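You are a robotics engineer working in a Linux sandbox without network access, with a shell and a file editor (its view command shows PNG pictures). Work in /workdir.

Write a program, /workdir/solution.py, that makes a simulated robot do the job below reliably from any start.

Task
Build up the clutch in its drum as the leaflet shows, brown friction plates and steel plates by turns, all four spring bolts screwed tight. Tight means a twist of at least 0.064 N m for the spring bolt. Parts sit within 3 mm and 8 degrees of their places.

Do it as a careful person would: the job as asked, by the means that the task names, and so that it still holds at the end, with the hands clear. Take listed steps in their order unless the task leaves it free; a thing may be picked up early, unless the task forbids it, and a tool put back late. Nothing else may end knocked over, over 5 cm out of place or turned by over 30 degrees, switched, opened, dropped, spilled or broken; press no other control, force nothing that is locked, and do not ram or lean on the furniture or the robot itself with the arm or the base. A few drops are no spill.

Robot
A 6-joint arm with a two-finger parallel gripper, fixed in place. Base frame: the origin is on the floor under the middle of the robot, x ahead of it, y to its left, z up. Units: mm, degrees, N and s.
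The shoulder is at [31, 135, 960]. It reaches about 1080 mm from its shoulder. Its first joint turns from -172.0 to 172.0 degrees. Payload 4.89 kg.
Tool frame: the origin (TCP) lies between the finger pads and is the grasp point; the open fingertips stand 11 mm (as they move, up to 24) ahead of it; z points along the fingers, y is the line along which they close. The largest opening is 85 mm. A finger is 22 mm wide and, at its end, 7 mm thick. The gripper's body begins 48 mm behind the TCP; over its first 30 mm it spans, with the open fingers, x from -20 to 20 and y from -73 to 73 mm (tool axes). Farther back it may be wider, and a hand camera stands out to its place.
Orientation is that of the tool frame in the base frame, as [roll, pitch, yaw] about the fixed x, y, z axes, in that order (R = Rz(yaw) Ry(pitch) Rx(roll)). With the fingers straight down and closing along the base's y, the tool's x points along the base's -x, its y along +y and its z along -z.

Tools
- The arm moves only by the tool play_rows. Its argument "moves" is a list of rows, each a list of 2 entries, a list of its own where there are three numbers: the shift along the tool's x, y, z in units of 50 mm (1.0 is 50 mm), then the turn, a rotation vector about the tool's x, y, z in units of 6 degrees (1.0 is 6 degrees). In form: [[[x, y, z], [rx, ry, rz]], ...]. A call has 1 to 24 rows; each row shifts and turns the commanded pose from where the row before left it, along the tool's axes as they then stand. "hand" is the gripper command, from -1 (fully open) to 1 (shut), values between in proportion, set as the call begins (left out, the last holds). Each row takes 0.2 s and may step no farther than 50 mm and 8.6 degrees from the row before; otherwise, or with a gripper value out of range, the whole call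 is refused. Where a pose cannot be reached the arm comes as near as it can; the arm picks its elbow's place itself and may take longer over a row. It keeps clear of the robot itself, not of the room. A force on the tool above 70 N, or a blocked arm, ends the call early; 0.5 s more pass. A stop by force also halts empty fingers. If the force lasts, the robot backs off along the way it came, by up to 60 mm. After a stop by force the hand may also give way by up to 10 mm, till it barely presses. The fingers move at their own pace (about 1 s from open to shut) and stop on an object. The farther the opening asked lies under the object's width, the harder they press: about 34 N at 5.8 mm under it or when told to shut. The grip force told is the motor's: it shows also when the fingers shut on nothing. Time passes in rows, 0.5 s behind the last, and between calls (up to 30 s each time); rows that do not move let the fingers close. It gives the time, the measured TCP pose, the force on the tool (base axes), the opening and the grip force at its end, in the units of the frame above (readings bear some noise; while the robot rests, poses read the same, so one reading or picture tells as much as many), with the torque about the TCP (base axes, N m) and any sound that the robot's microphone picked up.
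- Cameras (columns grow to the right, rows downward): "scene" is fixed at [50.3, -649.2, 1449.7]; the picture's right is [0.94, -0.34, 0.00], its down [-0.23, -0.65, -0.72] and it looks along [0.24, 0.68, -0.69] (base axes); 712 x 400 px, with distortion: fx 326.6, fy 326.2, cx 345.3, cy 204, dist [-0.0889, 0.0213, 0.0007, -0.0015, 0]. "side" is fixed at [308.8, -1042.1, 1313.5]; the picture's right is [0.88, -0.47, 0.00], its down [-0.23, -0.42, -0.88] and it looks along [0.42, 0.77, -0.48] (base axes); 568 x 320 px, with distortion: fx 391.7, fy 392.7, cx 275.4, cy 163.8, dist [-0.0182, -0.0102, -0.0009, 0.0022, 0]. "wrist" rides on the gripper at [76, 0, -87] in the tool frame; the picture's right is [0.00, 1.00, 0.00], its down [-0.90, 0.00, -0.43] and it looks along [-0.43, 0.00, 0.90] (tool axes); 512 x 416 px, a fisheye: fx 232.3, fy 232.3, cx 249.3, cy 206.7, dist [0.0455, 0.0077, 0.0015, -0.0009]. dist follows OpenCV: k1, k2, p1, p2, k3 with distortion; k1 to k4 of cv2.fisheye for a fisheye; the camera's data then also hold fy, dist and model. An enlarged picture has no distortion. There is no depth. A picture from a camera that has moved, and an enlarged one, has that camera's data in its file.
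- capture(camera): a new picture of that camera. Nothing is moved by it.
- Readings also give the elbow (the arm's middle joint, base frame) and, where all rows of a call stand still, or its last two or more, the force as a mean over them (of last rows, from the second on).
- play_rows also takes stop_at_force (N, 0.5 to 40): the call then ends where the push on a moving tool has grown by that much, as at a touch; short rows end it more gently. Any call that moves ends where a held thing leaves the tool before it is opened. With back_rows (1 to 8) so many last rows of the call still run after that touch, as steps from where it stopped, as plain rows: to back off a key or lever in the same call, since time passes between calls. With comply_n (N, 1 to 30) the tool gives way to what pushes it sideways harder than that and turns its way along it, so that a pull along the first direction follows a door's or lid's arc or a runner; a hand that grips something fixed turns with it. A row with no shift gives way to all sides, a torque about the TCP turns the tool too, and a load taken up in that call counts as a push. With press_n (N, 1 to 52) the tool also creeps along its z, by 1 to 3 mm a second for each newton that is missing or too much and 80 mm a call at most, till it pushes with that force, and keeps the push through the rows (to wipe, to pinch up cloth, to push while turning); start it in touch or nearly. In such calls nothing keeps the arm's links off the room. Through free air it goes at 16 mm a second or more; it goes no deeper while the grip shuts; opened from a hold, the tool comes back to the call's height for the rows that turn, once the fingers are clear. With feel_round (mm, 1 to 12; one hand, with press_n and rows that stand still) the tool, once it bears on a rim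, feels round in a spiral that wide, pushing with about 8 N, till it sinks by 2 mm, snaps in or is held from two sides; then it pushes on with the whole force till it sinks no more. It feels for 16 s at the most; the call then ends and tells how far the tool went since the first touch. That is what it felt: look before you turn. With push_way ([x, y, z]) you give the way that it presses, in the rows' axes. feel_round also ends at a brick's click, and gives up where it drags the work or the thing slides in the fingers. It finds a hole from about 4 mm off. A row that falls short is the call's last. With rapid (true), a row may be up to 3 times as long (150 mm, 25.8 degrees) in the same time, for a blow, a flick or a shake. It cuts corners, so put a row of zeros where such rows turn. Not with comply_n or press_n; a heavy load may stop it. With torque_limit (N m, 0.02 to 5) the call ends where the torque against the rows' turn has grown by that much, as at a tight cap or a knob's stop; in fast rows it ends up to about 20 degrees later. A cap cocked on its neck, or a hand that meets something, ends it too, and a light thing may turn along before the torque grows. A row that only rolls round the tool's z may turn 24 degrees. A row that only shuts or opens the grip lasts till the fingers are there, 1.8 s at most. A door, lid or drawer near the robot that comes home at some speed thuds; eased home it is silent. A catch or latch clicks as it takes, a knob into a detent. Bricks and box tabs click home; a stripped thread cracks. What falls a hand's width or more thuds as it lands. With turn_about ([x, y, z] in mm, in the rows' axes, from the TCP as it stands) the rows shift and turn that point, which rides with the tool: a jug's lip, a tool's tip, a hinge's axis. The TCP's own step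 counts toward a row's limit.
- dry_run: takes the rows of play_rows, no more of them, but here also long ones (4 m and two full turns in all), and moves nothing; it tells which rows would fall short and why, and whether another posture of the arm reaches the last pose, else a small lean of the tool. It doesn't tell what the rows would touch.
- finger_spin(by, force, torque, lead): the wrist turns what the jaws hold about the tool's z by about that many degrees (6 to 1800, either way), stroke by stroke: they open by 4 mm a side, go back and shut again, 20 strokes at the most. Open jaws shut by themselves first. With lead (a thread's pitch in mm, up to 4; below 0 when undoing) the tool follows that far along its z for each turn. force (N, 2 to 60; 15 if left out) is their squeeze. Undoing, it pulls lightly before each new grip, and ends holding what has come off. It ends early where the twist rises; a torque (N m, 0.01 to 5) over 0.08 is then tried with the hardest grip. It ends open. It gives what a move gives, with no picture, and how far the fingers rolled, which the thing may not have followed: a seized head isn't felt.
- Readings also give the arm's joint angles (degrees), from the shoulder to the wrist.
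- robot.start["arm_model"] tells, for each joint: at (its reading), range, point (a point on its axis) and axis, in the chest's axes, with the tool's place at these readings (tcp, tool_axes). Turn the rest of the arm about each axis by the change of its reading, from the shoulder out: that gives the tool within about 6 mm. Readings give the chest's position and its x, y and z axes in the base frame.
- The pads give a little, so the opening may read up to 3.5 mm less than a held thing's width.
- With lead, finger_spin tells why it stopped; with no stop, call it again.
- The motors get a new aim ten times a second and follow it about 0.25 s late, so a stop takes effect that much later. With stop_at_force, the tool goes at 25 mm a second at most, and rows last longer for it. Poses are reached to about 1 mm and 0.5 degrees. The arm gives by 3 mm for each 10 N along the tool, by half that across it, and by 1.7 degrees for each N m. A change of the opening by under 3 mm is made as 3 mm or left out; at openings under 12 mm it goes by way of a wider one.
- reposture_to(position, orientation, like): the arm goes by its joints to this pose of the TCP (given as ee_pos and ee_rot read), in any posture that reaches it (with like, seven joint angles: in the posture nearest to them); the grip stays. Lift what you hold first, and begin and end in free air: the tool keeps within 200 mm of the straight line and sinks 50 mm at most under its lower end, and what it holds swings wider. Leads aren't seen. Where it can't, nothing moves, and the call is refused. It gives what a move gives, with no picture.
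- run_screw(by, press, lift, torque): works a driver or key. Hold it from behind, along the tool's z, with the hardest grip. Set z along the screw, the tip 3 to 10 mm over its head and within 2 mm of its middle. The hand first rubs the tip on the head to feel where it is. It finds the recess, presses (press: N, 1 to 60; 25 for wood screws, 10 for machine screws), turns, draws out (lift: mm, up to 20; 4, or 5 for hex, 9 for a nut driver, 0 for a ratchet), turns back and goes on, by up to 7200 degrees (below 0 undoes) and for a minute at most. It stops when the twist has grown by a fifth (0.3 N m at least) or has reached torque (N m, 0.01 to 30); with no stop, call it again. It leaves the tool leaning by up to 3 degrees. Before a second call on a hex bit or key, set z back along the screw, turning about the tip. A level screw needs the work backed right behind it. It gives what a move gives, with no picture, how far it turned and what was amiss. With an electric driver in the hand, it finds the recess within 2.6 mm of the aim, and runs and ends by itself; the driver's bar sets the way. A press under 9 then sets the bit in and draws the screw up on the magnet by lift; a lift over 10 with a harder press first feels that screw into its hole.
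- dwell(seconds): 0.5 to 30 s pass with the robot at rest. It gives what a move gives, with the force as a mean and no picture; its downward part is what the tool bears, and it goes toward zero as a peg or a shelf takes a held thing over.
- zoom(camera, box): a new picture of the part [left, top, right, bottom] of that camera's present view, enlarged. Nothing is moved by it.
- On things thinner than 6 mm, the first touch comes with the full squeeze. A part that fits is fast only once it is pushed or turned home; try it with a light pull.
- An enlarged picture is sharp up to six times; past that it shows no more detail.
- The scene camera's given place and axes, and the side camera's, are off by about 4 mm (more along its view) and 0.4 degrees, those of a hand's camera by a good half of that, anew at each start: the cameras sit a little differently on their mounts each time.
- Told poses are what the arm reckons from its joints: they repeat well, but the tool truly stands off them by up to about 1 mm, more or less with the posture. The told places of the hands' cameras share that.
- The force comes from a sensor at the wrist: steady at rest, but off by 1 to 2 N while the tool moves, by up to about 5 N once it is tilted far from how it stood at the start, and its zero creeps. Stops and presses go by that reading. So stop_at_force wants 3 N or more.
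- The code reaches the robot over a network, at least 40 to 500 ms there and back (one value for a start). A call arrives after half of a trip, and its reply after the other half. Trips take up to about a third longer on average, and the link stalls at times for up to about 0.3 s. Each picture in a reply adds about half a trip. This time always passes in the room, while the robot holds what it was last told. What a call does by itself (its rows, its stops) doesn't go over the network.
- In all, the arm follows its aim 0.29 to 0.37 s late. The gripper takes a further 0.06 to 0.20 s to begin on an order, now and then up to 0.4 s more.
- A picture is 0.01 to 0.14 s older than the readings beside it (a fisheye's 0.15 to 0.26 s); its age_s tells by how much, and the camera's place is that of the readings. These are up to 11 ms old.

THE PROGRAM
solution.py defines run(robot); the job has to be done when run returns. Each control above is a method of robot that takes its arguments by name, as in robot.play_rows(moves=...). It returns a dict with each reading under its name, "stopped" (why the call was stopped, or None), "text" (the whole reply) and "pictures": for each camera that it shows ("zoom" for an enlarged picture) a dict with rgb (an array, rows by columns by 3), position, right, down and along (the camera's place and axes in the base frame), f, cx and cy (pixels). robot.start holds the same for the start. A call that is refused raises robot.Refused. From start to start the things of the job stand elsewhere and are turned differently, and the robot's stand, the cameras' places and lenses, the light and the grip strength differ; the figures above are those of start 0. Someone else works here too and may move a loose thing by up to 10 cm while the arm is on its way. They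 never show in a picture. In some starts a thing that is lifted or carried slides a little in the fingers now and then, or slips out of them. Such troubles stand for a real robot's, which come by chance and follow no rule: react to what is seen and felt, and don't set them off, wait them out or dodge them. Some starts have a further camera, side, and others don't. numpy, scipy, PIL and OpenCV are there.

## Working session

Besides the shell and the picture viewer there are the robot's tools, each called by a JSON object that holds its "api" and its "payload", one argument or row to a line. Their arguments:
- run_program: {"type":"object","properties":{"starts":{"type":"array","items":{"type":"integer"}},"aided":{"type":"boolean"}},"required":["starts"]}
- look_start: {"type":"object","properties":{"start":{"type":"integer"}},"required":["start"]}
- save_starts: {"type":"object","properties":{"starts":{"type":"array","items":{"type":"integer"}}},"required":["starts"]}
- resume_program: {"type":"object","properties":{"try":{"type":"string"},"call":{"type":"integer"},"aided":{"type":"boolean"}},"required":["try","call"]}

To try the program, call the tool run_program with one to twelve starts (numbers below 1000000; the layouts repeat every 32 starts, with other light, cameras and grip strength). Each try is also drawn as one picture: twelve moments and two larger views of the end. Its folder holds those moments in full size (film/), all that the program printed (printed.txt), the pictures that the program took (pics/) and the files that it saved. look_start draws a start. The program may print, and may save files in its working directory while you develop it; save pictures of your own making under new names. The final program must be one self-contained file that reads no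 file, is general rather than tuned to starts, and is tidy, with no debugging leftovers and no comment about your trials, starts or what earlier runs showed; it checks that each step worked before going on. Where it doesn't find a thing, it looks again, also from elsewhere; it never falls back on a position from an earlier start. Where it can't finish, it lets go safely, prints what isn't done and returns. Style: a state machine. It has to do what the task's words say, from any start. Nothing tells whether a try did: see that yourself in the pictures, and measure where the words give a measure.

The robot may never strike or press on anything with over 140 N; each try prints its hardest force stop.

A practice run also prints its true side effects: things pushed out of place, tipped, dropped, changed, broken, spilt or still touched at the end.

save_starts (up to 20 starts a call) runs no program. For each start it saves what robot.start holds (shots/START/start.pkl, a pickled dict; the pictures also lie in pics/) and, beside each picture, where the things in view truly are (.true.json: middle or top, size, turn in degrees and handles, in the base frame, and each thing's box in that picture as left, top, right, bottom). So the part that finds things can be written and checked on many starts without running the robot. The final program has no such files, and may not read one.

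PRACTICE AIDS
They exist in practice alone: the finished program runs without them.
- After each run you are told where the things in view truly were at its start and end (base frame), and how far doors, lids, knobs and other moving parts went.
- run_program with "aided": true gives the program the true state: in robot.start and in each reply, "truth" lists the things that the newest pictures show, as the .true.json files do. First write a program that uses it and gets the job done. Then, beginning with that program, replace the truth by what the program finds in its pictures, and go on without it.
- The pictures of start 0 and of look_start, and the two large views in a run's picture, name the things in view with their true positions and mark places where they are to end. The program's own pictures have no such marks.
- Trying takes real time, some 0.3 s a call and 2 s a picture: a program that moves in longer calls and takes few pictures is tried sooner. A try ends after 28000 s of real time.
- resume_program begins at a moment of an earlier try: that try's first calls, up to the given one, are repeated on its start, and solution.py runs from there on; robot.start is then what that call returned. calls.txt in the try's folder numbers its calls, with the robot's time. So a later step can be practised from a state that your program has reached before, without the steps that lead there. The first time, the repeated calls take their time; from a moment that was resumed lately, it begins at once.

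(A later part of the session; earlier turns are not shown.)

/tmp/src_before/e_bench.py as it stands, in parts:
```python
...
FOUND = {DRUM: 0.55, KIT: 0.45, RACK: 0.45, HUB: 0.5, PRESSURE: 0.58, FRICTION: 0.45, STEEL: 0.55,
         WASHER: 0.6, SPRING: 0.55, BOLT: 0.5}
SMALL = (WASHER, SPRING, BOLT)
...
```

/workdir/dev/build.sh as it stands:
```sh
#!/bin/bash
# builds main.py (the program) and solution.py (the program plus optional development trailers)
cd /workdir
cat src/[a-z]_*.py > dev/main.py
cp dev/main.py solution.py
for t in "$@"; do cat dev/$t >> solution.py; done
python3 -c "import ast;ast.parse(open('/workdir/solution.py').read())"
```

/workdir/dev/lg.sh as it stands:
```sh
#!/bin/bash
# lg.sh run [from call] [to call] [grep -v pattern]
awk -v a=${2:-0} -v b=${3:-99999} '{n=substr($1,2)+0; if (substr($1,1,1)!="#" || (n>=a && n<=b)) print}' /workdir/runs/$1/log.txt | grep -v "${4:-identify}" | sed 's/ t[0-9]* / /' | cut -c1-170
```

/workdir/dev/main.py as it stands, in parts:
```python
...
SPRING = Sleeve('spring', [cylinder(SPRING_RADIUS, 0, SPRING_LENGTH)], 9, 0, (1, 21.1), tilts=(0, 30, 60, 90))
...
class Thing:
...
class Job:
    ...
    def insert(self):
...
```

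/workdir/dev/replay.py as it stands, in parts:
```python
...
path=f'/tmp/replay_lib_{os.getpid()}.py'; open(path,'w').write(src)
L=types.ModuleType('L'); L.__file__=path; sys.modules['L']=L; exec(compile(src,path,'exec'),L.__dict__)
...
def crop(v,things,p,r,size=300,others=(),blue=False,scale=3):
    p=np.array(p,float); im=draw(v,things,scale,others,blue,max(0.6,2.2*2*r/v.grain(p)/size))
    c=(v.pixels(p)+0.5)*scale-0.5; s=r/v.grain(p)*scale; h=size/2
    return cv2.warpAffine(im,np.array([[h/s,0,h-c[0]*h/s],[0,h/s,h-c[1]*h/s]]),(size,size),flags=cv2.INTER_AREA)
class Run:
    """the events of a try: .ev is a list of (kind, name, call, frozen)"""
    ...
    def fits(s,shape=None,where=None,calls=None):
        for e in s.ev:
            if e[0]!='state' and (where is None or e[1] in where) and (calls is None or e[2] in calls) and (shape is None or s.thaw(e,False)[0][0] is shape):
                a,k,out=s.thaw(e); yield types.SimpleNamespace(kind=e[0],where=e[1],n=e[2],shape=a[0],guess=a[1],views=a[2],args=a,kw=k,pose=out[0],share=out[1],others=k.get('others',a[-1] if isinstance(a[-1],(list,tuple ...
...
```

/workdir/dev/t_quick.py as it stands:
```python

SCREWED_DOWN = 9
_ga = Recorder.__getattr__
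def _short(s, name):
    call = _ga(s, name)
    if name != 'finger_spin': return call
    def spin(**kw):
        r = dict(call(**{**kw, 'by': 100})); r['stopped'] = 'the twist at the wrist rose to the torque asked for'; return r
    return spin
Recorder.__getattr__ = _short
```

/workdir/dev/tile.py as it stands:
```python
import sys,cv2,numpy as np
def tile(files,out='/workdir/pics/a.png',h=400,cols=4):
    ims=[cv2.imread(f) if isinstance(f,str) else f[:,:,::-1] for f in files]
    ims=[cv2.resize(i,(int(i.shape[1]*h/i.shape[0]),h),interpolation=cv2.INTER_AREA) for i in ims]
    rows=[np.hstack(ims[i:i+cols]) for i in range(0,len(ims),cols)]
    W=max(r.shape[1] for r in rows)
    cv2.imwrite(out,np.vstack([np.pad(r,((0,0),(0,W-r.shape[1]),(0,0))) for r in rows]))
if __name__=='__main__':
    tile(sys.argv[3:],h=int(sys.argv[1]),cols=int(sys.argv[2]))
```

View /workdir/pics/a.png

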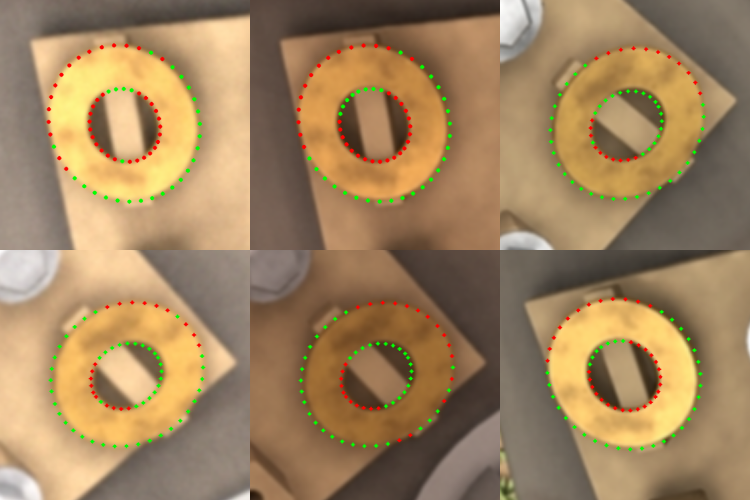

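```bash
cd /workdir; sed -i 's/WASHER: 0.6, SPRING/WASHER: 0.42, SPRING/' src/e_bench.py; sed -i 's/^for _n in (.*/for _n in ("find_drum survey choose locate search grasp dropped put_aside carry align insert verify screw finish settle inspect").split():/' dev/t_dev.py; dev/build.sh t_dev.py t_quick.py
```

```text
(no output)
```

{"api": "run_program", "payload": {
  "starts": [32,34,37,41,44,47,70,71,72,106]
}}

```text
start 32: the program ran to its end; ended at 975 s after 373 calls; force stops 0; side effects: none; picture: runs/016_start32/film.png
truly, at the start (base frame, mm): bronze thrust washer middle [610.0, -236.0, 758.0], turned -90.0 degrees; clutch hub middle [626.0, -127.0, 765.0], turned -94.0 degrees; brown friction plate middle [692.0, 204.0, 759.0], turned -98.0 degrees; steel plate middle [826.0, -452.0, 758.0], turned -85.0 degrees; brown friction plate middle [669.0, 56.0, 759.0], turned -88.0 degrees; steel plate middle [821.0, -602.0, 758.0], turned -71.0 degrees; brown friction plate middle [850.0, 180.0, 759.0], turned -78.0 degrees; steel plate middle [661.0, -597.0, 758.0], turned -57.0 degrees; brown friction plate middle [828.0, 32.0, 759.0], turned -68.0 degrees; pressure plate middle [792.0, -446.0, 769.0], turned 18.0 degrees; blue clutch spring middle [719.0, -252.0, 760.0], turned 173.0 degrees; blue clutch spring middle [759.0, -274.0, 759.0], turned 72.0 degrees; blue clutch spring middle [813.0, -329.0, 751.0], turned 178.0 degrees; blue clutch spring middle [655.0, -326.0, 760.0], turned -90.0 degrees; spring bolt middle [655.0, -236.0, 765.0], turned -90.0 degrees; spring bolt middle [655.0, -281.0, 765.0], turned -90.0 degrees
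truly, at the end (base frame, mm): bronze thrust washer middle [820.0, -215.0, 781.0], turned -68.0 degrees; clutch hub middle [820.0, -215.0, 807.0], turned -90.0 degrees; brown friction plate middle [820.0, -215.0, 799.0], turned -120.0 degrees; steel plate middle [820.0, -215.0, 801.0], turned -90.0 degrees; brown friction plate middle [820.0, -215.0, 804.0], turned -90.0 degrees; steel plate middle [820.0, -215.0, 796.0], turned -60.0 degrees; brown friction plate middle [820.0, -215.0, 788.0], turned -90.0 degrees; steel plate middle [820.0, -215.0, 790.0], turned -60.0 degrees; brown friction plate middle [820.0, -215.0, 793.0], turned -90.0 degrees; pressure plate middle [820.0, -216.0, 816.0], turned 90.0 degrees; blue clutch spring middle [802.0, -196.0, 821.0], turned 161.0 degrees; blue clutch spring middle [838.0, -234.0, 821.0], turned 122.0 degrees; blue clutch spring middle [802.0, -234.0, 821.0], turned -80.0 degrees; blue clutch spring middle [838.0, -197.0, 821.0], turned -38.0 degrees; spring bolt middle [655.0, -236.0, 765.0], turned -90.0 degrees; spring bolt middle [835.0, -194.0, 841.0], turned -57.0 degrees
   field = self.sample(self.fields[key], pixels)
  File "solution.py", line 626, in sample
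    values = cv2.remap(image, flat, None, cv2.INTER_LINEAR if smooth else cv2.INTER_NEAREST)
cv2.error: OpenCV(4.12.0) /io/opencv/modules/imgproc/src/imgwarp.cpp:1713: error: (-215:Assertion failed) dst.cols < SHRT_MAX && dst.rows < SHRT_MAX && src.cols < SHRT_MAX && src.rows < SHRT_MAX in function 'remap'

start 34: the program ran to its end; ended at 983 s after 511 calls; force stops 0; side effects: none; picture: runs/016_start34/film.png
truly, at the start (base frame, mm): bronze thrust washer middle [599.0, -120.0, 758.0], turned -85.0 degrees; clutch hub middle [653.0, 6.0, 765.0], turned -80.0 degrees; brown friction plate middle [684.0, 341.0, 759.0], turned -88.0 degrees; steel plate middle [835.0, -300.0, 758.0], turned -78.0 degrees; brown friction plate middle [689.0, 191.0, 759.0], turned -78.0 degrees; steel plate middle [848.0, -449.0, 758.0], turned -64.0 degrees; brown friction plate middle [844.0, 346.0, 759.0], turned -68.0 degrees; steel plate middle [688.0, -463.0, 758.0], turned -50.0 degrees; brown friction plate middle [849.0, 196.0, 759.0], turned -58.0 degrees; pressure plate middle [768.0, -328.0, 767.0], turned 148.0 degrees; blue clutch spring middle [688.0, -113.0, 760.0], turned -85.0 degrees; blue clutch spring middle [741.0, -133.0, 759.0], turned 139.0 degrees; blue clutch spring middle [822.0, -173.0, 749.0], turned 10.0 degrees; blue clutch spring middle [651.0, -206.0, 760.0], turned -85.0 degrees; spring bolt middle [644.0, -116.0, 765.0], turned -85.0 degrees; spring bolt middle [647.0, -161.0, 765.0], turned -85.0 degrees
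truly, at the end (base frame, mm): bronze thrust washer middle [820.0, -65.0, 781.0], turned -43.0 degrees; clutch hub middle [820.0, -65.0, 807.0], turned -90.0 degrees; brown friction plate middle [820.0, -65.0, 799.0], turned -120.0 degrees; steel plate middle [820.0, -65.0, 801.0], turned -90.0 degrees; brown friction plate middle [820.0, -65.0, 788.0], turned -90.0 degrees; steel plate middle [820.0, -65.0, 790.0], turned -60.0 degrees; brown friction plate middle [820.0, -65.0, 804.0], turned -90.0 degrees; steel plate middle [820.0, -65.0, 796.0], turned -60.0 degrees; brown friction plate middle [820.0, -65.0, 793.0], turned -60.0 degrees; pressure plate middle [820.0, -64.0, 816.0], turned 180.0 degrees; blue clutch spring middle [801.0, -47.0, 821.0], turned -88.0 degrees; blue clutch spring middle [801.0, -83.0, 821.0], turned 142.0 degrees; blue clutch spring middle [838.0, -83.0, 821.0], turned -153.0 degrees; blue clutch spring middle [837.0, -46.0, 821.0], turned -26.0 degrees; spring bolt middle [801.0, -83.0, 839.0], turned 151.0 degrees; spring bolt middle [838.0, -83.0, 839.0], turned -152.0 degrees
The clutch is built up and its four bolts are tight.

start 37: the program ran to its end; ended at 1031 s after 491 calls; force stops 0; side effects: none; picture: runs/016_start37/film.png
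truly, at the start (base frame, mm): bronze thrust washer middle [710.0, -186.0, 758.0], turned -90.0 degrees; clutch hub middle [752.0, -82.0, 765.0], turned -93.0 degrees; brown friction plate middle [764.0, 239.0, 759.0], turned -95.0 degrees; steel plate middle [968.0, -468.0, 758.0], turned -102.0 degrees; brown friction plate middle [750.0, 90.0, 759.0], turned -85.0 degrees; steel plate middle [918.0, -610.0, 758.0], turned -88.0 degrees; brown friction plate middle [923.0, 225.0, 759.0], turned -75.0 degrees; steel plate middle [767.0, -557.0, 758.0], turned -74.0 degrees; brown friction plate middle [910.0, 75.0, 759.0], turned -65.0 degrees; pressure plate middle [779.0, -507.0, 769.0], turned -12.0 degrees; blue clutch spring middle [800.0, -186.0, 760.0], turned -90.0 degrees; blue clutch spring middle [831.0, -240.0, 760.0], turned 128.0 degrees; blue clutch spring middle [861.0, -294.0, 751.0], turned -71.0 degrees; blue clutch spring middle [755.0, -276.0, 760.0], turned -90.0 degrees; spring bolt middle [755.0, -186.0, 765.0], turned -90.0 degrees; spring bolt middle [755.0, -231.0, 765.0], turned -90.0 degrees
truly, at the end (base frame, mm): bronze thrust washer middle [919.0, -165.0, 781.0], turned -32.0 degrees; clutch hub middle [920.0, -165.0, 807.0], turned -90.0 degrees; brown friction plate middle [920.0, -165.0, 788.0], turned -120.0 degrees; steel plate middle [920.0, -165.0, 790.0], turned -90.0 degrees; brown friction plate middle [920.0, -165.0, 804.0], turned -90.0 degrees; steel plate middle [920.0, -165.0, 796.0], turned -60.0 degrees; brown friction plate middle [920.0, -165.0, 793.0], turned -90.0 degrees; steel plate middle [920.0, -165.0, 801.0], turned -60.0 degrees; brown friction plate middle [920.0, -165.0, 799.0], turned -90.0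 degrees; pressure plate middle [920.0, -165.0, 816.0], turned 0.0 degrees; blue clutch spring middle [901.0, -148.0, 821.0], turned -98.0 degrees; blue clutch spring middle [939.0, -184.0, 821.0], turned 95.0 degrees; blue clutch spring middle [901.0, -184.0, 821.0], turned -15.0 degrees; blue clutch spring middle [938.0, -146.0, 821.0], turned -32.0 degrees; spring bolt middle [920.0, -185.0, 823.0], turned -111.0 degrees; spring bolt middle [902.0, -147.0, 839.0], turned 147.0 degrees
   field = self.sample(self.fields[key], pixels)
  File "solution.py", line 626, in sample
    values = cv2.remap(image, flat, None, cv2.INTER_LINEAR if smooth else cv2.INTER_NEAREST)
cv2.error: OpenCV(4.12.0) /io/opencv/modules/imgproc/src/imgwarp.cpp:1713: error: (-215:Assertion failed) dst.cols < SHRT_MAX && dst.rows < SHRT_MAX && src.cols < SHRT_MAX && src.rows < SHRT_MAX in function 'remap'

start 41: the program ran to its end; ended at 689 s after 367 calls; force stops 0; side effects: none; picture: runs/016_start41/film.png
truly, at the start (base frame, mm): bronze thrust washer middle [560.0, 114.0, 758.0], turned -90.0 degrees; clutch hub middle [592.0, 218.0, 765.0], turned -94.0 degrees; brown friction plate middle [659.0, 553.0, 759.0], turned -89.0 degrees; steel plate middle [799.0, -128.0, 758.0], turned -90.0 degrees; brown friction plate middle [662.0, 403.0, 759.0], turned -79.0 degrees; steel plate middle [781.0, -277.0, 758.0], turned -76.0 degrees; brown friction plate middle [819.0, 557.0, 759.0], turned -69.0 degrees; steel plate middle [623.0, -258.0, 758.0], turned -62.0 degrees; brown friction plate middle [822.0, 407.0, 759.0], turned -59.0 degrees; pressure plate middle [639.0, -161.0, 769.0], turned -11.0 degrees; blue clutch spring middle [666.0, 177.0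, 749.0], turned -91.0 degrees; blue clutch spring middle [650.0, 69.0, 760.0], turned -90.0 degrees; blue clutch spring middle [797.0, 28.0, 749.0], turned 9.0 degrees; blue clutch spring middle [605.0, 24.0, 760.0], turned -90.0 degrees; spring bolt middle [605.0, 114.0, 765.0], turned -90.0 degrees; spring bolt middle [605.0, 69.0, 765.0], turned -90.0 degrees
truly, at the end (base frame, mm): bronze thrust washer middle [770.0, 135.0, 781.0], turned 0.0 degrees; clutch hub middle [770.0, 135.0, 807.0], turned -90.0 degrees; brown friction plate middle [770.0, 135.0, 799.0], turned -90.0 degrees; steel plate middle [770.0, 135.0, 796.0], turned -90.0 degrees; brown friction plate middle [770.0, 135.0, 793.0], turned -90.0 degrees; steel plate middle [770.0, 135.0, 790.0], turned -60.0 degrees; brown friction plate middle [770.0, 135.0, 804.0], turned -90.0 degrees; steel plate middle [770.0, 135.0, 801.0], turned -60.0 degrees; brown friction plate middle [770.0, 135.0, 788.0], turned -60.0 degrees; pressure plate middle [770.0, 135.0, 816.0], turned -90.0 degrees; blue clutch spring middle [666.0, 177.0, 749.0], turned -91.0 degrees; blue clutch spring middle [652.0, 70.0, 760.0], turned -78.0 degrees; blue clutch spring middle [797.0, 28.0, 749.0], turned 9.0 degrees; blue clutch spring middle [751.0, 153.0, 821.0], turned -99.0 degrees; spring bolt middle [607.0, 114.0, 765.0], turned -90.0 degrees; spring bolt middle [606.0, 69.0, 765.0], turned -90.0 degrees
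   field = self.sample(self.fields[key], pixels)
  File "solution.py", line 626, in sample
    values = cv2.remap(image, flat, None, cv2.INTER_LINEAR if smooth else cv2.INTER_NEAREST)
cv2.error: OpenCV(4.12.0) /io/opencv/modules/imgproc/src/imgwarp.cpp:1713: error: (-215:Assertion failed) dst.cols < SHRT_MAX && dst.rows < SHRT_MAX && src.cols < SHRT_MAX && src.rows < SHRT_MAX in function 'remap'

start 44: the program ran to its end; ended at 1051 s after 460 calls; force stops 0; side effects: none; picture: runs/016_start44/film.png
truly, at the start (base frame, mm): bronze thrust washer middle [610.0, -286.0, 758.0], turned -90.0 degrees; clutch hub middle [648.0, -170.0, 765.0], turned -83.0 degrees; brown friction plate middle [666.0, 146.0, 759.0], turned -85.0 degrees; steel plate middle [854.0, -502.0, 758.0], turned -87.0 degrees; brown friction plate middle [679.0, -4.0, 759.0], turned -75.0 degrees; steel plate middle [845.0, -652.0, 758.0], turned -73.0 degrees; brown friction plate middle [825.0, 160.0, 759.0], turned -65.0 degrees; steel plate middle [685.0, -642.0, 758.0], turned -59.0 degrees; brown friction plate middle [838.0, 10.0, 759.0], turned -55.0 degrees; pressure plate middle [746.0, -521.0, 765.0], turned 163.0 degrees; blue clutch spring middle [718.0, -290.0, 760.0], turned 101.0 degrees; blue clutch spring middle [700.0, -331.0, 760.0], turned -90.0 degrees; blue clutch spring middle [757.0, -366.0, 749.0], turned -178.0 degrees; blue clutch spring middle [655.0, -376.0, 760.0], turned -90.0 degrees; spring bolt middle [645.0, -235.0, 750.0], turned -83.0 degrees; spring bolt middle [655.0, -331.0, 765.0], turned -90.0 degrees
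truly, at the end (base frame, mm): bronze thrust washer middle [820.0, -265.0, 781.0], turned -54.0 degrees; clutch hub middle [820.0, -265.0, 807.0], turned -91.0 degrees; brown friction plate middle [820.0, -265.0, 793.0], turned -120.0 degrees; steel plate middle [820.0, -265.0, 790.0], turned -91.0 degrees; brown friction plate middle [820.0, -265.0, 804.0], turned -90.0 degrees; steel plate middle [820.0, -265.0, 801.0], turned -60.0 degrees; brown friction plate middle [820.0, -265.0, 799.0], turned -90.0 degrees; steel plate middle [820.0, -265.0, 796.0], turned -61.0 degrees; brown friction plate middle [820.0, -265.0, 788.0], turned -60.0 degrees; pressure plate middle [820.0, -265.0, 816.0], turned 180.0 degrees; blue clutch spring middle [802.0, -283.0, 821.0], turned 142.0 degrees; blue clutch spring middle [801.0, -246.0, 821.0], turned -87.0 degrees; blue clutch spring middle [649.0, -160.0, 749.0], turned 164.0 degrees; blue clutch spring middle [839.0, -247.0, 821.0], turned -21.0 degrees; spring bolt middle [645.0, -235.0, 750.0], turned -83.0 degrees; spring bolt middle [655.0, -331.0, 765.0], turned -90.0 degrees
Not finished: the spring could not be fitted. Still to be fitted: spring, bolt, bolt, bolt, bolt.

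start 47: the program ran to its end; ended at 975 s after 468 calls; force stops 0; side effects: none; picture: runs/016_start47/film.png
truly, at the start (base frame, mm): bronze thrust washer middle [590.0, -259.0, 758.0], turned -82.0 degrees; clutch hub middle [660.0, -137.0, 765.0], turned -96.0 degrees; brown friction plate middle [681.0, 188.0, 759.0], turned -78.0 degrees; steel plate middle [842.0, -471.0, 758.0], turned -83.0 degrees; brown friction plate middle [711.0, 41.0, 759.0], turned -68.0 degrees; steel plate middle [840.0, -621.0, 758.0], turned -70.0 degrees; brown friction plate middle [838.0, 220.0, 759.0], turned -58.0 degrees; steel plate middle [680.0, -619.0, 758.0], turned -56.0 degrees; brown friction plate middle [868.0, 73.0, 759.0], turned -48.0 degrees; pressure plate middle [734.0, -477.0, 765.0], turned 10.0 degrees; blue clutch spring middle [679.0, -247.0, 760.0], turned -82.0 degrees; blue clutch spring middle [727.0, -296.0, 753.0], turned -78.0 degrees; blue clutch spring middle [872.0, -320.0, 751.0], turned -160.0 degrees; blue clutch spring middle [646.0, -342.0, 760.0], turned -82.0 degrees; spring bolt middle [634.0, -253.0, 765.0], turned -82.0 degrees; spring bolt middle [640.0, -297.0, 765.0], turned -82.0 degrees
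truly, at the end (base frame, mm): bronze thrust washer middle [820.0, -215.0, 781.0], turned -49.0 degrees; clutch hub middle [820.0, -215.0, 807.0], turned -90.0 degrees; brown friction plate middle [820.0, -215.0, 804.0], turned -90.0 degrees; steel plate middle [820.0, -215.0, 796.0], turned -90.0 degrees; brown friction plate middle [820.0, -215.0, 799.0], turned -90.0 degrees; steel plate middle [820.0, -215.0, 801.0], turned -60.0 degrees; brown friction plate middle [820.0, -215.0, 793.0], turned -90.0 degrees; steel plate middle [820.0, -215.0, 790.0], turned -60.0 degrees; brown friction plate middle [820.0, -215.0, 788.0], turned -90.0 degrees; pressure plate middle [819.0, -214.0, 816.0], turned 0.0 degrees; blue clutch spring middle [802.0, -196.0, 821.0], turned -82.0 degrees; blue clutch spring middle [838.0, -196.0, 821.0], turned -157.0 degrees; blue clutch spring middle [838.0, -232.0, 821.0], turned -127.0 degrees; blue clutch spring middle [801.0, -232.0, 821.0], turned -3.0 degrees; spring bolt middle [838.0, -233.0, 839.0], turned -158.0 degrees; spring bolt middle [838.0, -197.0, 839.0], turned -148.0 degrees
The clutch is built up and its four bolts are tight.

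start 70: the program ran to its end; ended at 1009 s after 509 calls; force stops 0; side effects: none; picture: runs/016_start70/film.png
truly, at the start (base frame, mm): bronze thrust washer middle [560.0, -236.0, 758.0], turned -90.0 degrees; clutch hub middle [599.0, -141.0, 765.0], turned -89.0 degrees; brown friction plate middle [662.0, 171.0, 759.0], turned -92.0 degrees; steel plate middle [794.0, -456.0, 758.0], turned -81.0 degrees; brown friction plate middle [656.0, 21.0, 759.0], turned -82.0 degrees; steel plate middle [799.0, -606.0, 758.0], turned -67.0 degrees; brown friction plate middle [822.0, 164.0, 759.0], turned -72.0 degrees; steel plate middle [639.0, -611.0, 758.0], turned -53.0 degrees; brown friction plate middle [816.0, 15.0, 759.0], turned -62.0 degrees; pressure plate middle [713.0, -543.0, 769.0], turned 17.0 degrees; blue clutch spring middle [679.0, -249.0, 755.0], turned 75.0 degrees; blue clutch spring middle [650.0, -281.0, 760.0], turned -90.0 degrees; blue clutch spring middle [650.0, -326.0, 760.0], turned -90.0 degrees; blue clutch spring middle [605.0, -326.0, 760.0], turned -90.0 degrees; spring bolt middle [605.0, -236.0, 765.0], turned -90.0 degrees; spring bolt middle [605.0, -281.0, 765.0], turned -90.0 degrees
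truly, at the end (base frame, mm): bronze thrust washer middle [771.0, -215.0, 781.0], turned -123.0 degrees; clutch hub middle [770.0, -215.0, 807.0], turned -90.0 degrees; brown friction plate middle [770.0, -215.0, 799.0], turned -120.0 degrees; steel plate middle [771.0, -215.0, 790.0], turned -90.0 degrees; brown friction plate middle [770.0, -215.0, 804.0], turned -90.0 degrees; steel plate middle [770.0, -215.0, 801.0], turned -60.0 degrees; brown friction plate middle [770.0, -215.0, 793.0], turned -90.0 degrees; steel plate middle [771.0, -215.0, 796.0], turned -60.0 degrees; brown friction plate middle [770.0, -215.0, 788.0], turned -60.0 degrees; pressure plate middle [771.0, -215.0, 816.0], turned 0.0 degrees; blue clutch spring middle [790.0, -198.0, 821.0], turned 148.0 degrees; blue clutch spring middle [752.0, -233.0, 821.0], turned -28.0 degrees; blue clutch spring middle [752.0, -196.0, 821.0], turned -93.0 degrees; blue clutch spring middle [788.0, -233.0, 821.0], turned -74.0 degrees; spring bolt middle [760.0, -160.0, 816.0], turned -169.0 degrees; spring bolt middle [752.0, -233.0, 839.0], turned -163.0 degrees
   field = self.sample(self.fields[key], pixels)
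  File "solution.py", line 626, in sample
    values = cv2.remap(image, flat, None, cv2.INTER_LINEAR if smooth else cv2.INTER_NEAREST)
cv2.error: OpenCV(4.12.0) /io/opencv/modules/imgproc/src/imgwarp.cpp:1713: error: (-215:Assertion failed) dst.cols < SHRT_MAX && dst.rows < SHRT_MAX && src.cols < SHRT_MAX && src.rows < SHRT_MAX in function 'remap'

start 71: the program ran to its end; ended at 1036 s after 499 calls; force stops 0; side effects: none; picture: runs/016_start71/film.png
truly, at the start (base frame, mm): bronze thrust washer middle [650.0, -108.0, 758.0], turned -78.0 degrees; clutch hub middle [700.0, 13.0, 765.0], turned -90.0 degrees; brown friction plate middle [767.0, 377.0, 759.0], turned -106.0 degrees; steel plate middle [901.0, -346.0, 758.0], turned -91.0 degrees; brown friction plate middle [725.0, 233.0, 759.0], turned -96.0 degrees; steel plate middle [881.0, -494.0, 758.0], turned -77.0 degrees; brown friction plate middle [921.0, 332.0, 759.0], turned -86.0 degrees; steel plate middle [722.0, -473.0, 758.0], turned -63.0 degrees; brown friction plate middle [879.0, 188.0, 759.0], turned -76.0 degrees; pressure plate middle [776.0, -384.0, 767.0], turned 10.0 degrees; blue clutch spring middle [746.0, -70.0, 760.0], turned -52.0 degrees; blue clutch spring middle [826.0, -166.0, 749.0], turned 177.0 degrees; blue clutch spring middle [757.0, -177.0, 760.0], turned -78.0 degrees; blue clutch spring middle [713.0, -187.0, 760.0], turned -78.0 degrees; spring bolt middle [694.0, -99.0, 765.0], turned -78.0 degrees; spring bolt middle [726.0, -128.0, 761.0], turned 5.0 degrees
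truly, at the end (base frame, mm): bronze thrust washer middle [870.0, -65.0, 781.0], turned -48.0 degrees; clutch hub middle [870.0, -65.0, 807.0], turned -90.0 degrees; brown friction plate middle [870.0, -65.0, 799.0], turned -120.0 degrees; steel plate middle [870.0, -65.0, 790.0], turned -90.0 degrees; brown friction plate middle [870.0, -65.0, 788.0], turned -90.0 degrees; steel plate middle [870.0, -65.0, 796.0], turned -60.0 degrees; brown friction plate middle [870.0, -65.0, 804.0], turned -90.0 degrees; steel plate middle [870.0, -65.0, 801.0], turned -60.0 degrees; brown friction plate middle [870.0, -65.0, 793.0], turned -90.0 degrees; pressure plate middle [869.0, -65.0, 816.0], turned 90.0 degrees; blue clutch spring middle [852.0, -83.0, 821.0], turned -49.0 degrees; blue clutch spring middle [888.0, -83.0, 821.0], turned 12.0 degrees; blue clutch spring middle [888.0, -46.0, 821.0], turned -29.0 degrees; blue clutch spring middle [851.0, -47.0, 821.0], turned -82.0 degrees; spring bolt middle [852.0, -83.0, 839.0], turned -149.0 degrees; spring bolt middle [888.0, -83.0, 839.0], turned -138.0 degrees
The clutch is built up and its four bolts are tight.

start 72: the program ran to its end; ended at 937 s after 463 calls; force stops 0; side effects: none; picture: runs/016_start72/film.png
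truly, at the start (base frame, mm): bronze thrust washer middle [660.0, -236.0, 758.0], turned -90.0 degrees; clutch hub middle [690.0, -130.0, 765.0], turned -95.0 degrees; brown friction plate middle [781.0, 222.0, 759.0], turned -101.0 degrees; steel plate middle [922.0, -497.0, 758.0], turned -97.0 degrees; brown friction plate middle [752.0, 75.0, 759.0], turned -91.0 degrees; steel plate middle [885.0, -642.0, 758.0], turned -83.0 degrees; brown friction plate middle [938.0, 191.0, 759.0], turned -81.0 degrees; steel plate middle [730.0, -603.0, 758.0], turned -69.0 degrees; brown friction plate middle [910.0, 44.0, 759.0], turned -71.0 degrees; pressure plate middle [729.0, -503.0, 769.0], turned 114.0 degrees; blue clutch spring middle [788.0, -186.0, 759.0], turned 54.0 degrees; blue clutch spring middle [801.0, -280.0, 759.0], turned -174.0 degrees; blue clutch spring middle [794.0, -336.0, 749.0], turned -90.0 degrees; blue clutch spring middle [705.0, -326.0, 760.0], turned -90.0 degrees; spring bolt middle [705.0, -236.0, 765.0], turned -90.0 degrees; spring bolt middle [705.0, -281.0, 765.0], turned -90.0 degrees
truly, at the end (base frame, mm): bronze thrust washer middle [870.0, -216.0, 781.0], turned -60.0 degrees; clutch hub middle [870.0, -216.0, 807.0], turned -90.0 degrees; brown friction plate middle [870.0, -216.0, 799.0], turned -120.0 degrees; steel plate middle [870.0, -215.0, 790.0], turned -90.0 degrees; brown friction plate middle [870.0, -216.0, 788.0], turned -90.0 degrees; steel plate middle [870.0, -215.0, 796.0], turned -60.0 degrees; brown friction plate middle [870.0, -216.0, 804.0], turned -90.0 degrees; steel plate middle [870.0, -216.0, 801.0], turned -60.0 degrees; brown friction plate middle [870.0, -216.0, 793.0], turned -90.0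 degrees; pressure plate middle [870.0, -215.0, 816.0], turned 90.0 degrees; blue clutch spring middle [888.0, -233.0, 821.0], turned 169.0 degrees; blue clutch spring middle [852.0, -234.0, 821.0], turned -162.0 degrees; blue clutch spring middle [894.0, -182.0, 819.0], turned -26.0 degrees; blue clutch spring middle [852.0, -197.0, 821.0], turned -79.0 degrees; spring bolt middle [705.0, -236.0, 765.0], turned -90.0 degrees; spring bolt middle [705.0, -281.0, 765.0], turned -90.0 degrees
Not finished: the spring could not be fitted. Still to be fitted: spring, bolt, bolt, bolt, bolt.

start 106: the program ran to its end; ended at 698 s after 331 calls; force stops 0; side effects: none; picture: runs/016_start106/film.png
truly, at the start (base frame, mm): bronze thrust washer middle [710.0, -186.0, 758.0], turned -90.0 degrees; clutch hub middle [747.0, -85.0, 765.0], turned -89.0 degrees; brown friction plate middle [748.0, 221.0, 759.0], turned -84.0 degrees; steel plate middle [930.0, -385.0, 758.0], turned -83.0 degrees; brown friction plate middle [765.0, 72.0, 759.0], turned -74.0 degrees; steel plate middle [930.0, -535.0, 758.0], turned -69.0 degrees; brown friction plate middle [907.0, 238.0, 759.0], turned -64.0 degrees; steel plate middle [770.0, -535.0, 758.0], turned -55.0 degrees; brown friction plate middle [924.0, 89.0, 759.0], turned -54.0 degrees; pressure plate middle [823.0, -401.0, 768.0], turned -122.0 degrees; blue clutch spring middle [818.0, -122.0, 749.0], turned 90.0 degrees; blue clutch spring middle [800.0, -231.0, 760.0], turned -90.0 degrees; blue clutch spring middle [849.0, -278.0, 751.0], turned 45.0 degrees; blue clutch spring middle [779.0, -282.0, 760.0], turned 44.0 degrees; spring bolt middle [755.0, -186.0, 765.0], turned -90.0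 degrees; spring bolt middle [755.0, -231.0, 765.0], turned -90.0 degrees
truly, at the end (base frame, mm): bronze thrust washer middle [920.0, -165.0, 781.0], turned -20.0 degrees; clutch hub middle [920.0, -165.0, 807.0], turned -90.0 degrees; brown friction plate middle [748.0, 221.0, 759.0], turned -84.0 degrees; steel plate middle [928.0, -372.0, 758.0], turned -77.0 degrees; brown friction plate middle [765.0, 72.0, 759.0], turned -74.0 degrees; steel plate middle [930.0, -535.0, 758.0], turned -69.0 degrees; brown friction plate middle [907.0, 238.0, 759.0], turned -64.0 degrees; steel plate middle [770.0, -535.0, 758.0], turned -55.0 degrees; brown friction plate middle [920.0, -165.0, 788.0], turned -60.0 degrees; pressure plate middle [823.0, -400.0, 768.0], turned -120.0 degrees; blue clutch spring middle [818.0, -122.0, 749.0], turned 90.0 degrees; blue clutch spring middle [800.0, -231.0, 760.0], turned -90.0 degrees; blue clutch spring middle [849.0, -278.0, 751.0], turned 45.0 degrees; blue clutch spring middle [779.0, -282.0, 760.0], turned 44.0 degrees; spring bolt middle [756.0, -186.0, 765.0], turned -91.0 degrees; spring bolt middle [755.0, -231.0, 765.0], turned -90.0 degrees
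Not finished: the steel plate could not be fitted. Still to be fitted: steel plate, friction plate, steel plate, friction plate, steel plate, friction plate, pressure plate, spring, spring, spring, spring, bolt, bolt, bolt, bolt.
```

```bash
cd /workdir; python3 dev/odd.py 016_start32 016_start37 016_start41 016_start70 -q -n24
```

```text
== 016_start32
#46 held washer [0.1 -0.6 1.5] [0.4 -1.3 0.0] 1.00
#126 held friction [0.9 -0.9 -2.5] [0.5 -0.2 -0.1] 0.62
#175 choose <pressure [791.3 -446.6 768.1] y17 t1.2> True 0.03
#184 aside 0.96 P[665.4 -447.1 756.7][0.0 0.0 23.6]
#265 spring insert True 19.17 [-0.2 0.1 19.2] [-1.0 -0.1 -0.1]
#267 felt [2.3 1.1 -5.4] [-0.9 0.6 0.3]
#267 felt on [2.3 1.1 -5.4] [-0.9 0.6 0.3]
#289 spring insert True 20.60 [0.4 0.5 20.6] [-0.6 0.7 0.4]
#291 felt [1.3 -0.4 -3.1] [-1.0 -0.5 1.4]
#291 felt on [1.3 -0.4 -3.1] [-1.0 -0.5 1.4]
#336 spring insert True 22.23 [0.7 -0.6 22.2] [-0.3 0.8 0.6]
#338 felt [0.3 0.9 -1.5] [-1.0 0.7 1.2]
#338 felt on [0.3 0.9 -1.5] [-1.0 0.7 1.2]
#360 bolt insert False 3.58 [-0.2 -0.3 3.6] [-1.5 0.9 6.6]
#367 verify bolt [1.0 2.0 -4.5] 5.53 -26.64 0.27
#367 verify wide [-7.2 -7.0 32.5] 55.57 -44.60 0.28
#373 Traceback (most recent call last):
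END #373 t974 cpu 240.07
== 016_start37
#30 survey {'steel plate': 1}
#86 held friction [0.2 -0.0 0.3] [0.1 1.0 0.2] 0.08
#86 slid [8.0 -0.3 10.0] [1.3 -18.1 0.6] 0.12
#86 dropped None P[921.3 -165.0 856.8][14.6 178.9 -1.0]
#154 choose <steel [917.1 -610.2 756.6] y2 t0.2> False 26.35
#194 choose <pressure [777.9 -506.8 769.2] y78 t0.4> True 0.02
#203 aside 2.96 P[750.8 -82.3 739.8][0.0 0.0 113.2]
#329 spring insert True 20.67 [-0.1 -0.1 20.7] [0.1 -0.5 0.1]
#331 felt [0.1 -0.1 -4.8] [0.0 0.1 1.4]
#331 felt on [0.1 -0.1 -4.8] [0.0 0.1 1.4]
#478 bolt insert False 3.94 [0.1 -0.2 3.9] [0.0 -0.4 7.0]
#485 verify bolt [0.3 -4.4 -4.6] 1.84 -4.61 0.32
#485 verify wide [-9.0 -10.6 18.5] 14.62 44.42 0.29
#491 Traceback (most recent call last):
END #491 t1030 cpu 68.90
== 016_start41
#41 washer down True 4.66 [0.3 -0.3 4.7]
#49 washer down True 4.56 [0.1 0.6 4.6]
#57 washer down True 4.69 [0.7 -0.4 4.7]
#65 washer down True 4.73 [-0.0 -0.2 4.7]
#73 washer down True 4.91 [-0.1 0.2 4.9]
#81 washer down True 4.74 [0.2 0.5 4.7]
#89 washer down True 4.95 [-0.4 -0.1 5.0]
#97 washer down True 4.78 [-0.1 -0.3 4.8]
#105 washer down True 4.74 [-0.4 -0.1 4.7]
#117 held washer [1.2 -1.2 0.9] [0.2 -0.1 0.0] 1.00
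#198 held friction [0.5 -1.6 -2.6] [0.7 1.3 -0.1] 0.56
#247 choose <pressure [638.9 -161.1 767.4] y79 t1.2> True 0.04
#256 aside 1.20 P[798.3 -128.6 757.7][0.0 0.0 100.1]
#315 pressure insert True 27.32 [-0.0 -0.1 27.3] [-0.4 0.0 0.5]
#317 felt [-0.4 1.7 -0.5] [0.1 -0.3 0.5]
#317 felt on [-0.4 1.7 -0.5] [0.1 -0.3 0.5]
#358 STOPPED stopped in row 4: the held thing left the tool; the commanded pose is now the measured one
#358 dropped stopped in row 4: the held thing left the tool; the commanded pose is now the measured one P[678.3 81.6 877.5][-
#367 Traceback (most recent call last):
END #367 t689 cpu 73.90
== 016_start70
#38 survey {'steel plate': 1}
#53 STOPPED stopped in row 1: the held thing left the tool; the commanded pose is now the measured one
#53 dropped stopped in row 1: the held thing left the tool; the commanded pose is now the measured one P[560.6 -237.3 801.6][
#61 choose <washer [526.2 -236.7 743.4] y-0 t2.0> False 34.02
#64 locate <washer [525.3 -236.3 747.6] y-0 t6.7> [-0.9 0.3 4.2] 0.98
#72 held washer [-0.3 -0.9 0.9] [1.4 -7.9 0.1] 0.85
#74 held washer [-0.7 -0.1 1.4] [0.1 -2.1 -0.0] 0.91
#163 choose <pressure [713.4 -544.0 769.2] y17 t2.4> True 0.08
#172 aside 0.88 P[634.2 -461.8 758.5][0.0 0.0 31.2]
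#209 held friction [0.7 -1.2 -2.5] [0.4 -0.9 -0.1] 0.59
#271 pressure insert True 27.37 [1.2 0.2 27.4] [0.8 0.1 -0.1]
#273 felt [0.2 1.0 -0.1] [0.3 -0.7 0.4]
#273 felt on [0.2 1.0 -0.1] [0.3 -0.7 0.4]
#295 spring insert True 20.58 [0.8 0.1 20.6] [0.7 0.3 -1.0]
#297 felt [-0.6 -0.8 12.6] [-0.0 -0.5 0.5]
#298 felt on [-1.0 -0.5 1.4] [-2.6 1.7 3.0]
#364 spring place [0.0 0.0 0.0] 0.00
#366 spring insert True 21.61 [0.1 -0.4 21.6] [1.8 0.0 -2.2]
#368 felt [0.6 1.5 -3.7] [2.7 1.9 5.9]
#368 felt on [0.6 1.5 -3.7] [2.7 1.9 5.9]
#390 bolt insert True 4.26 [-0.2 -0.9 4.3] [0.6 -0.2 0.1]
#392 felt [-0.6 0.3 -1.3] [0.4 -0.7 -0.3]
...
#509 Traceback (most recent call last):
END #509 t1009 cpu 99.58
```

```bash
cd /workdir; dev/lg.sh 016_start32 343 373 | head -24; echo; dev/lg.sh 016_start37 462 491 | head -16; echo; dev/lg.sh 016_start70 372 509 'identify\|hub\|gripped\|grasp\|carry\|locate\|down False\|on head\|spin\|File\|^ ' | head -50
```

```text
#345 verify spring [-0.0 -0.4 -0.2] 0.40 -0.04 0.96
#345 hub -0.17 0.93
#345 choose <bolt [655.1 -281.7 763.9] y31 t3.7> False 0.88
#350 locate <bolt [655.1 -281.4 763.4] y29 t1.9> [0.1 0.3 -0.5] 0.81
#350 grasp lean 1.95 entry 21.00 cost 0.00 
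#354 down False -0.10 [-0.1 -0.8 -0.1]
#355 gripped 12.10 36.40
#356 carry 0.04 [838.6 -197.4 827.4]
#358 held bolt [0.6 -0.2 0.2] [0.2 2.2 -3.5] 0.65
#358 place [0.2 -0.1 0.0] 0.77
#360 insert False 3.58 [-0.2 -0.3 3.6] [-1.5 0.9 6.6]
#367 verify bolt [1.0 2.0 -4.5] 5.53 -26.64 0.27
#367 verify wide [-7.2 -7.0 32.5] 55.57 -44.60 0.28
#373 Traceback (most recent call last):
  File "solution.py", line 1845, in run
    _run(_LOG['r'])
    ~~~~^^^^^^^^^^^
  File "solution.py", line 1745, in run
    job.work(job.find_drum)
    ~~~~~~~~^^^^^^^^^^^^^^^
  File "solution.py", line 1180, in work
    state = state()
  File "solution.py", line 1829, in g
    return f(self)

#463 screwed [-0.2 -0.1 6.0] 2.61 0.72
#463 hub 0.28 0.00
#463 choose <bolt [753.8 -186.0 764.0] y29 t3.0> False 1.37
#468 locate <bolt [754.3 -186.0 764.7] y30 t2.6> [0.5 0.1 0.7] 0.83
#468 grasp lean 2.62 entry 21.00 cost 0.00 
#472 down False -0.06 [0.2 0.0 -0.1]
#473 gripped 12.00 32.40
#474 carry 0.00 [937.5 -183.3 828.3]
#476 held bolt [0.3 -0.2 0.2] [0.1 1.8 -3.3] 0.62
#476 place [0.0 -0.6 0.0] 0.73
#478 insert False 3.94 [0.1 -0.2 3.9] [0.0 -0.4 7.0]
#485 verify bolt [0.3 -4.4 -4.6] 1.84 -4.61 0.32
#485 verify wide [-9.0 -10.6 18.5] 14.62 44.42 0.29
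#491 Traceback (most recent call last):
  File "solution.py", line 1845, in run
    _run(_LOG['r'])

#375 verify spring [-0.8 0.8 0.2] 0.31 -0.15 0.96
#375 choose <bolt [530.4 -419.2 751.6] y48 t2.6> False 0.18
#388 held bolt [0.3 -0.5 -0.0] [0.1 0.8 -0.1] 0.55
#388 place [-0.1 0.1 0.0] 0.70
#390 insert True 4.26 [-0.2 -0.9 4.3] [0.6 -0.2 0.1]
#392 felt [-0.6 0.3 -1.3] [0.4 -0.7 -0.3]
#392 felt on [-0.6 0.3 -1.3] [0.4 -0.7 -0.3]
#399 verify bolt [-0.5 0.7 0.8] 3.19 -61.00 0.75
#411 screwed [-0.1 0.4 6.0] 2.85 0.75
#411 choose <bolt [605.5 -281.8 764.9] y31 t3.6> False 0.48
#424 held bolt [0.6 -0.5 0.4] [0.1 2.7 -2.8] 0.55
#424 place [0.1 0.0 0.0] 0.68
#426 insert True 4.10 [0.3 0.0 4.1] [0.7 0.6 -0.2]
#428 felt [-1.3 -0.5 -2.3] [0.8 0.8 -0.3]
#428 felt on [-1.3 -0.5 -2.3] [0.8 0.8 -0.3]
#435 verify bolt [-0.2 -0.6 0.2] 1.88 -63.53 0.77
#447 screwed [0.4 -0.5 5.6] 2.59 0.71
#447 choose <bolt [560.4 -282.0 764.8] y31 t3.0> False 0.50
#460 held bolt [0.3 -0.5 0.3] [0.1 3.1 -1.5] 0.66
#460 place [0.2 -0.5 0.0] 0.70
#462 insert False -0.62 [-0.3 0.8 -0.6] [-0.1 0.3 -0.3]
#469 verify bolt [-0.0 -0.3 0.4] 2.81 0.45 0.74
#481 screwed [0.5 0.0 5.7] 2.21 0.74
#481 choose <bolt [605.3 -236.8 764.3] y27 t2.0> False 1.25
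#494 held bolt [0.4 -0.6 0.1] [0.1 2.8 -3.6] 0.61
#494 place [0.2 0.3 0.0] 0.73
#496 insert False 3.70 [0.4 -0.4 3.7] [-1.4 0.5 7.6]
#503 verify bolt [1.0 0.9 -5.3] 7.59 -14.43 0.29
#503 verify wide [2.2 -0.6 0.8] 64.46 112.59 0.21
#509 Traceback (most recent call last):
cv2.error: OpenCV(4.12.0) /io/opencv/modules/imgproc/src/imgwarp.cpp:1713: error: (-215:Assertion failed) dst.cols < SHRT_MAX && dst.rows < SHRT_MAX && src.cols < SHRT_MA


#509 cpu 99.58
```

```bash
cd /workdir; grep -n "choose <spring" runs/016_start72/log.txt | cut -c1-110 | head -8; dev/lg.sh 016_start72 330 385 'identify\|hub\|gripped\|grasp' | head -36; echo; dev/lg.sh 016_start44 300 460 'identify\|hub\|gripped\|down False' | cut -c1-110 | head -44
```

```text
151:#256 t471 choose <spring [705.7 -326.2 760.2] y-11 t1.1> False 0.04
162:#278 t514 choose <spring [802.4 -280.1 759.2] y-15 t4.6> False 0.83
173:#301 t557 choose <spring [788.9 -185.6 758.5] y10 t1.3> False 1.73
186:#325 t608 choose <spring [794.6 -336.1 748.9] y163 t82.5> False 19.91
202:#353 t676 choose <spring [897.9 -180.5 818.4] y-107 t85.0> False 26.07
213:#373 t731 choose <spring [711.4 -130.2 751.1] y-81 t90.1> False 19.48
223:#392 t771 choose <spring [691.5 -130.9 748.8] y-72 t90.1> False 22.56
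233:#411 t812 choose <spring [691.6 -110.2 749.1] y-60 t89.7> False 22.34
#330 locate <spring [793.9 -336.0 749.6] y167 t80.2> [-0.7 0.1 0.7] 0.77
#335 down False -0.95 [0.3 0.2 -0.9]
#337 carry 20.14 [888.8 -196.6 817.6]
#339 held spring [0.2 0.5 0.0] [0.1 -4.0 0.1] 0.46
#339 slid [-0.3 0.3 9.1] [0.1 20.1 0.1] 0.77
#339 carry 7.57 [888.8 -196.6 810.1]
#341 held spring [-0.3 0.1 0.0] [0.0 0.1 0.0] 0.68
#341 place [0.0 0.0 0.0] 0.00
#343 insert True 17.93 [-0.4 0.8 17.9] [0.7 0.2 -0.4]
#345 felt [1.5 -1.4 16.5] [1.8 3.3 7.9]
#346 felt on [1.3 -2.5 6.0] [1.0 0.1 -0.9]
#353 verify spring [1.1 0.6 0.5] 1.00 0.05 0.13
#353 verify wide [9.1 16.1 -2.3] 85.04 13.31 0.81
#353 choose <spring [897.9 -180.5 818.4] y-107 t85.0> False 26.07
#358 locate <spring [898.0 -180.8 818.6] y-105 t84.0> [0.1 -0.4 0.2] 0.64
#358 again <spring [898.4 -180.5 817.1] y80 t73.7> 0.67
#364 down False -0.45 [-0.1 -0.2 -0.4]
#366 carry 19.82 [888.8 -196.6 817.6]
#368 held spring [0.9 0.2 0.6] [-0.1 -1.3 0.1] 0.26
#368 slid [1.9 0.3 -2.6] [0.0 20.5 -0.0] 0.53
#368 carry inf None
#368 aside 14.99 P[713.4 -119.9 749.1][84.1 47.2 -62.9]
#373 choose <spring [711.4 -130.2 751.1] y-81 t90.1> False 19.48
#378 locate <spring [712.0 -130.5 748.3] y-71 t85.3> [0.6 -0.3 -2.8] 0.77
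#383 down False -0.02 [0.5 0.0 0.1]
#385 carry 19.66 [888.8 -196.6 817.6]

#306 verify spring [-0.8 0.9 -0.3] 0.65 -0.08 0.97
#306 choose <spring [717.8 -287.8 759.8] y11 t0.2> False 0.17
#312 locate <spring [718.2 -288.3 759.4] y11 t0.3> [0.3 -0.4 -0.4] 1.00
#312 grasp lean 0.29 entry 28 cost 0.00 
#318 carry 0.67 [801.3 -281.6 809.9]
#320 held spring [-0.6 1.2 -0.3] [-0.1 -0.9 -0.0] 0.72
#320 place [-0.3 0.1 0.0] 0.93
#322 insert False -0.07 [-0.2 -0.1 -0.1] [0.3 -0.1 1.4]
#329 verify spring [0.4 0.5 -0.4] 0.46 -0.05 0.93
#329 choose <spring [756.9 -363.5 748.8] y-69 t98.7> False 33.55
#334 locate <spring [756.4 -363.7 749.7] y-57 t101.2> [-0.5 -0.2 0.9] 0.53
#334 again <spring [757.1 -364.1 747.2] y-106 t86.0> 0.78
#334 grasp lean 30.10 entry 28 cost 20.87 
#341 carry 20.75 [838.1 -281.8 817.4]
#344 held spring [-0.5 -0.5 -0.2] [0.0 1.1 -0.0] 0.36
#344 slid [-3.0 1.1 1.5] [0.0 17.9 -0.0] 0.58
#344 carry inf None
#344 aside 15.49 P[670.5 -157.4 748.9][72.1 78.1 -94.5]
#351 choose <spring [667.6 -168.4 746.9] y-126 t89.8> False 28.30
#356 locate <spring [666.3 -166.5 748.6] y-111 t86.4> [-1.3 1.9 1.7] 0.79
#356 grasp lean 30.66 entry 28 cost 15.87 
#363 carry 20.55 [838.1 -281.8 817.4]
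#366 held spring [0.4 -0.3 0.3] [0.1 0.1 -0.1] 0.35
#366 slid [-1.2 1.2 1.0] [0.0 14.7 -0.0] 0.65
#366 carry inf None
#366 aside 14.78 P[650.6 -157.4 748.8][80.9 61.0 -80.9]
#372 choose <spring [647.4 -168.3 747.0] y-106 t89.9> False 28.24
#377 locate <spring [646.6 -166.4 747.3] y-92 t86.0> [-0.9 1.9 0.3] 0.78
#377 grasp lean 30.29 entry 28 cost 20.87 
#384 carry 20.62 [838.1 -281.8 817.4]
#387 held spring [-0.3 -0.4 0.2] [-0.0 0.4 0.0] 0.33
#387 slid [-4.2 1.0 4.3] [-0.0 16.7 0.0] 0.53
#387 carry inf None
#387 aside 14.39 P[650.3 -137.3 748.9][85.6 45.4 -64.9]
#394 choose <spring [647.7 -147.9 746.4] y-84 t90.1> False 31.02
#399 locate <spring [646.4 -147.4 747.3] y-68 t104.2> [-1.3 0.5 0.9] 0.36
#399 again <spring [646.8 -144.7 748.3] y-89 t86.0> 0.74
#399 grasp lean 30.27 entry 28 cost 15.87 
#406 carry 20.31 [838.1 -281.8 817.4]
#409 held spring [-0.8 -0.5 -0.0] [-0.0 0.8 0.0] 0.33
#409 slid [-2.7 1.3 1.2] [0.0 12.8 -0.0] 0.58
#409 carry inf None
#409 aside 15.28 P[650.6 -157.4 748.9][86.6 44.2 -66.3]
#415 choose <spring [647.6 -167.6 747.0] y-86 t90.1> False 28.26
```

```bash
cd /workdir; cat > /tmp/w.py <<'EOF'
import sys; sys.path.insert(0,'/workdir/dev')
from replay import *
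ims=[]
for run,calls in (('016_start72',(339,341,368)),('016_start44',(344,366,387))):
    R=Run(run)
    for c in calls:
        f=[f for f in R.fits(L.SPRING,['measure_held'],[c])][0]
        v=f.views[0]
        ims.append(crop(v,[L.Thing(L.SPRING,f.guess)],f.guess(L.SPRING.middle),30,300,f.args[5]))
cv2.imwrite('/workdir/pics/a.png',np.vstack([np.hstack(ims[:3]),np.hstack(ims[3:])])[...,::-1])
EOF
python3 /tmp/w.py
```

```text
(no output)
```

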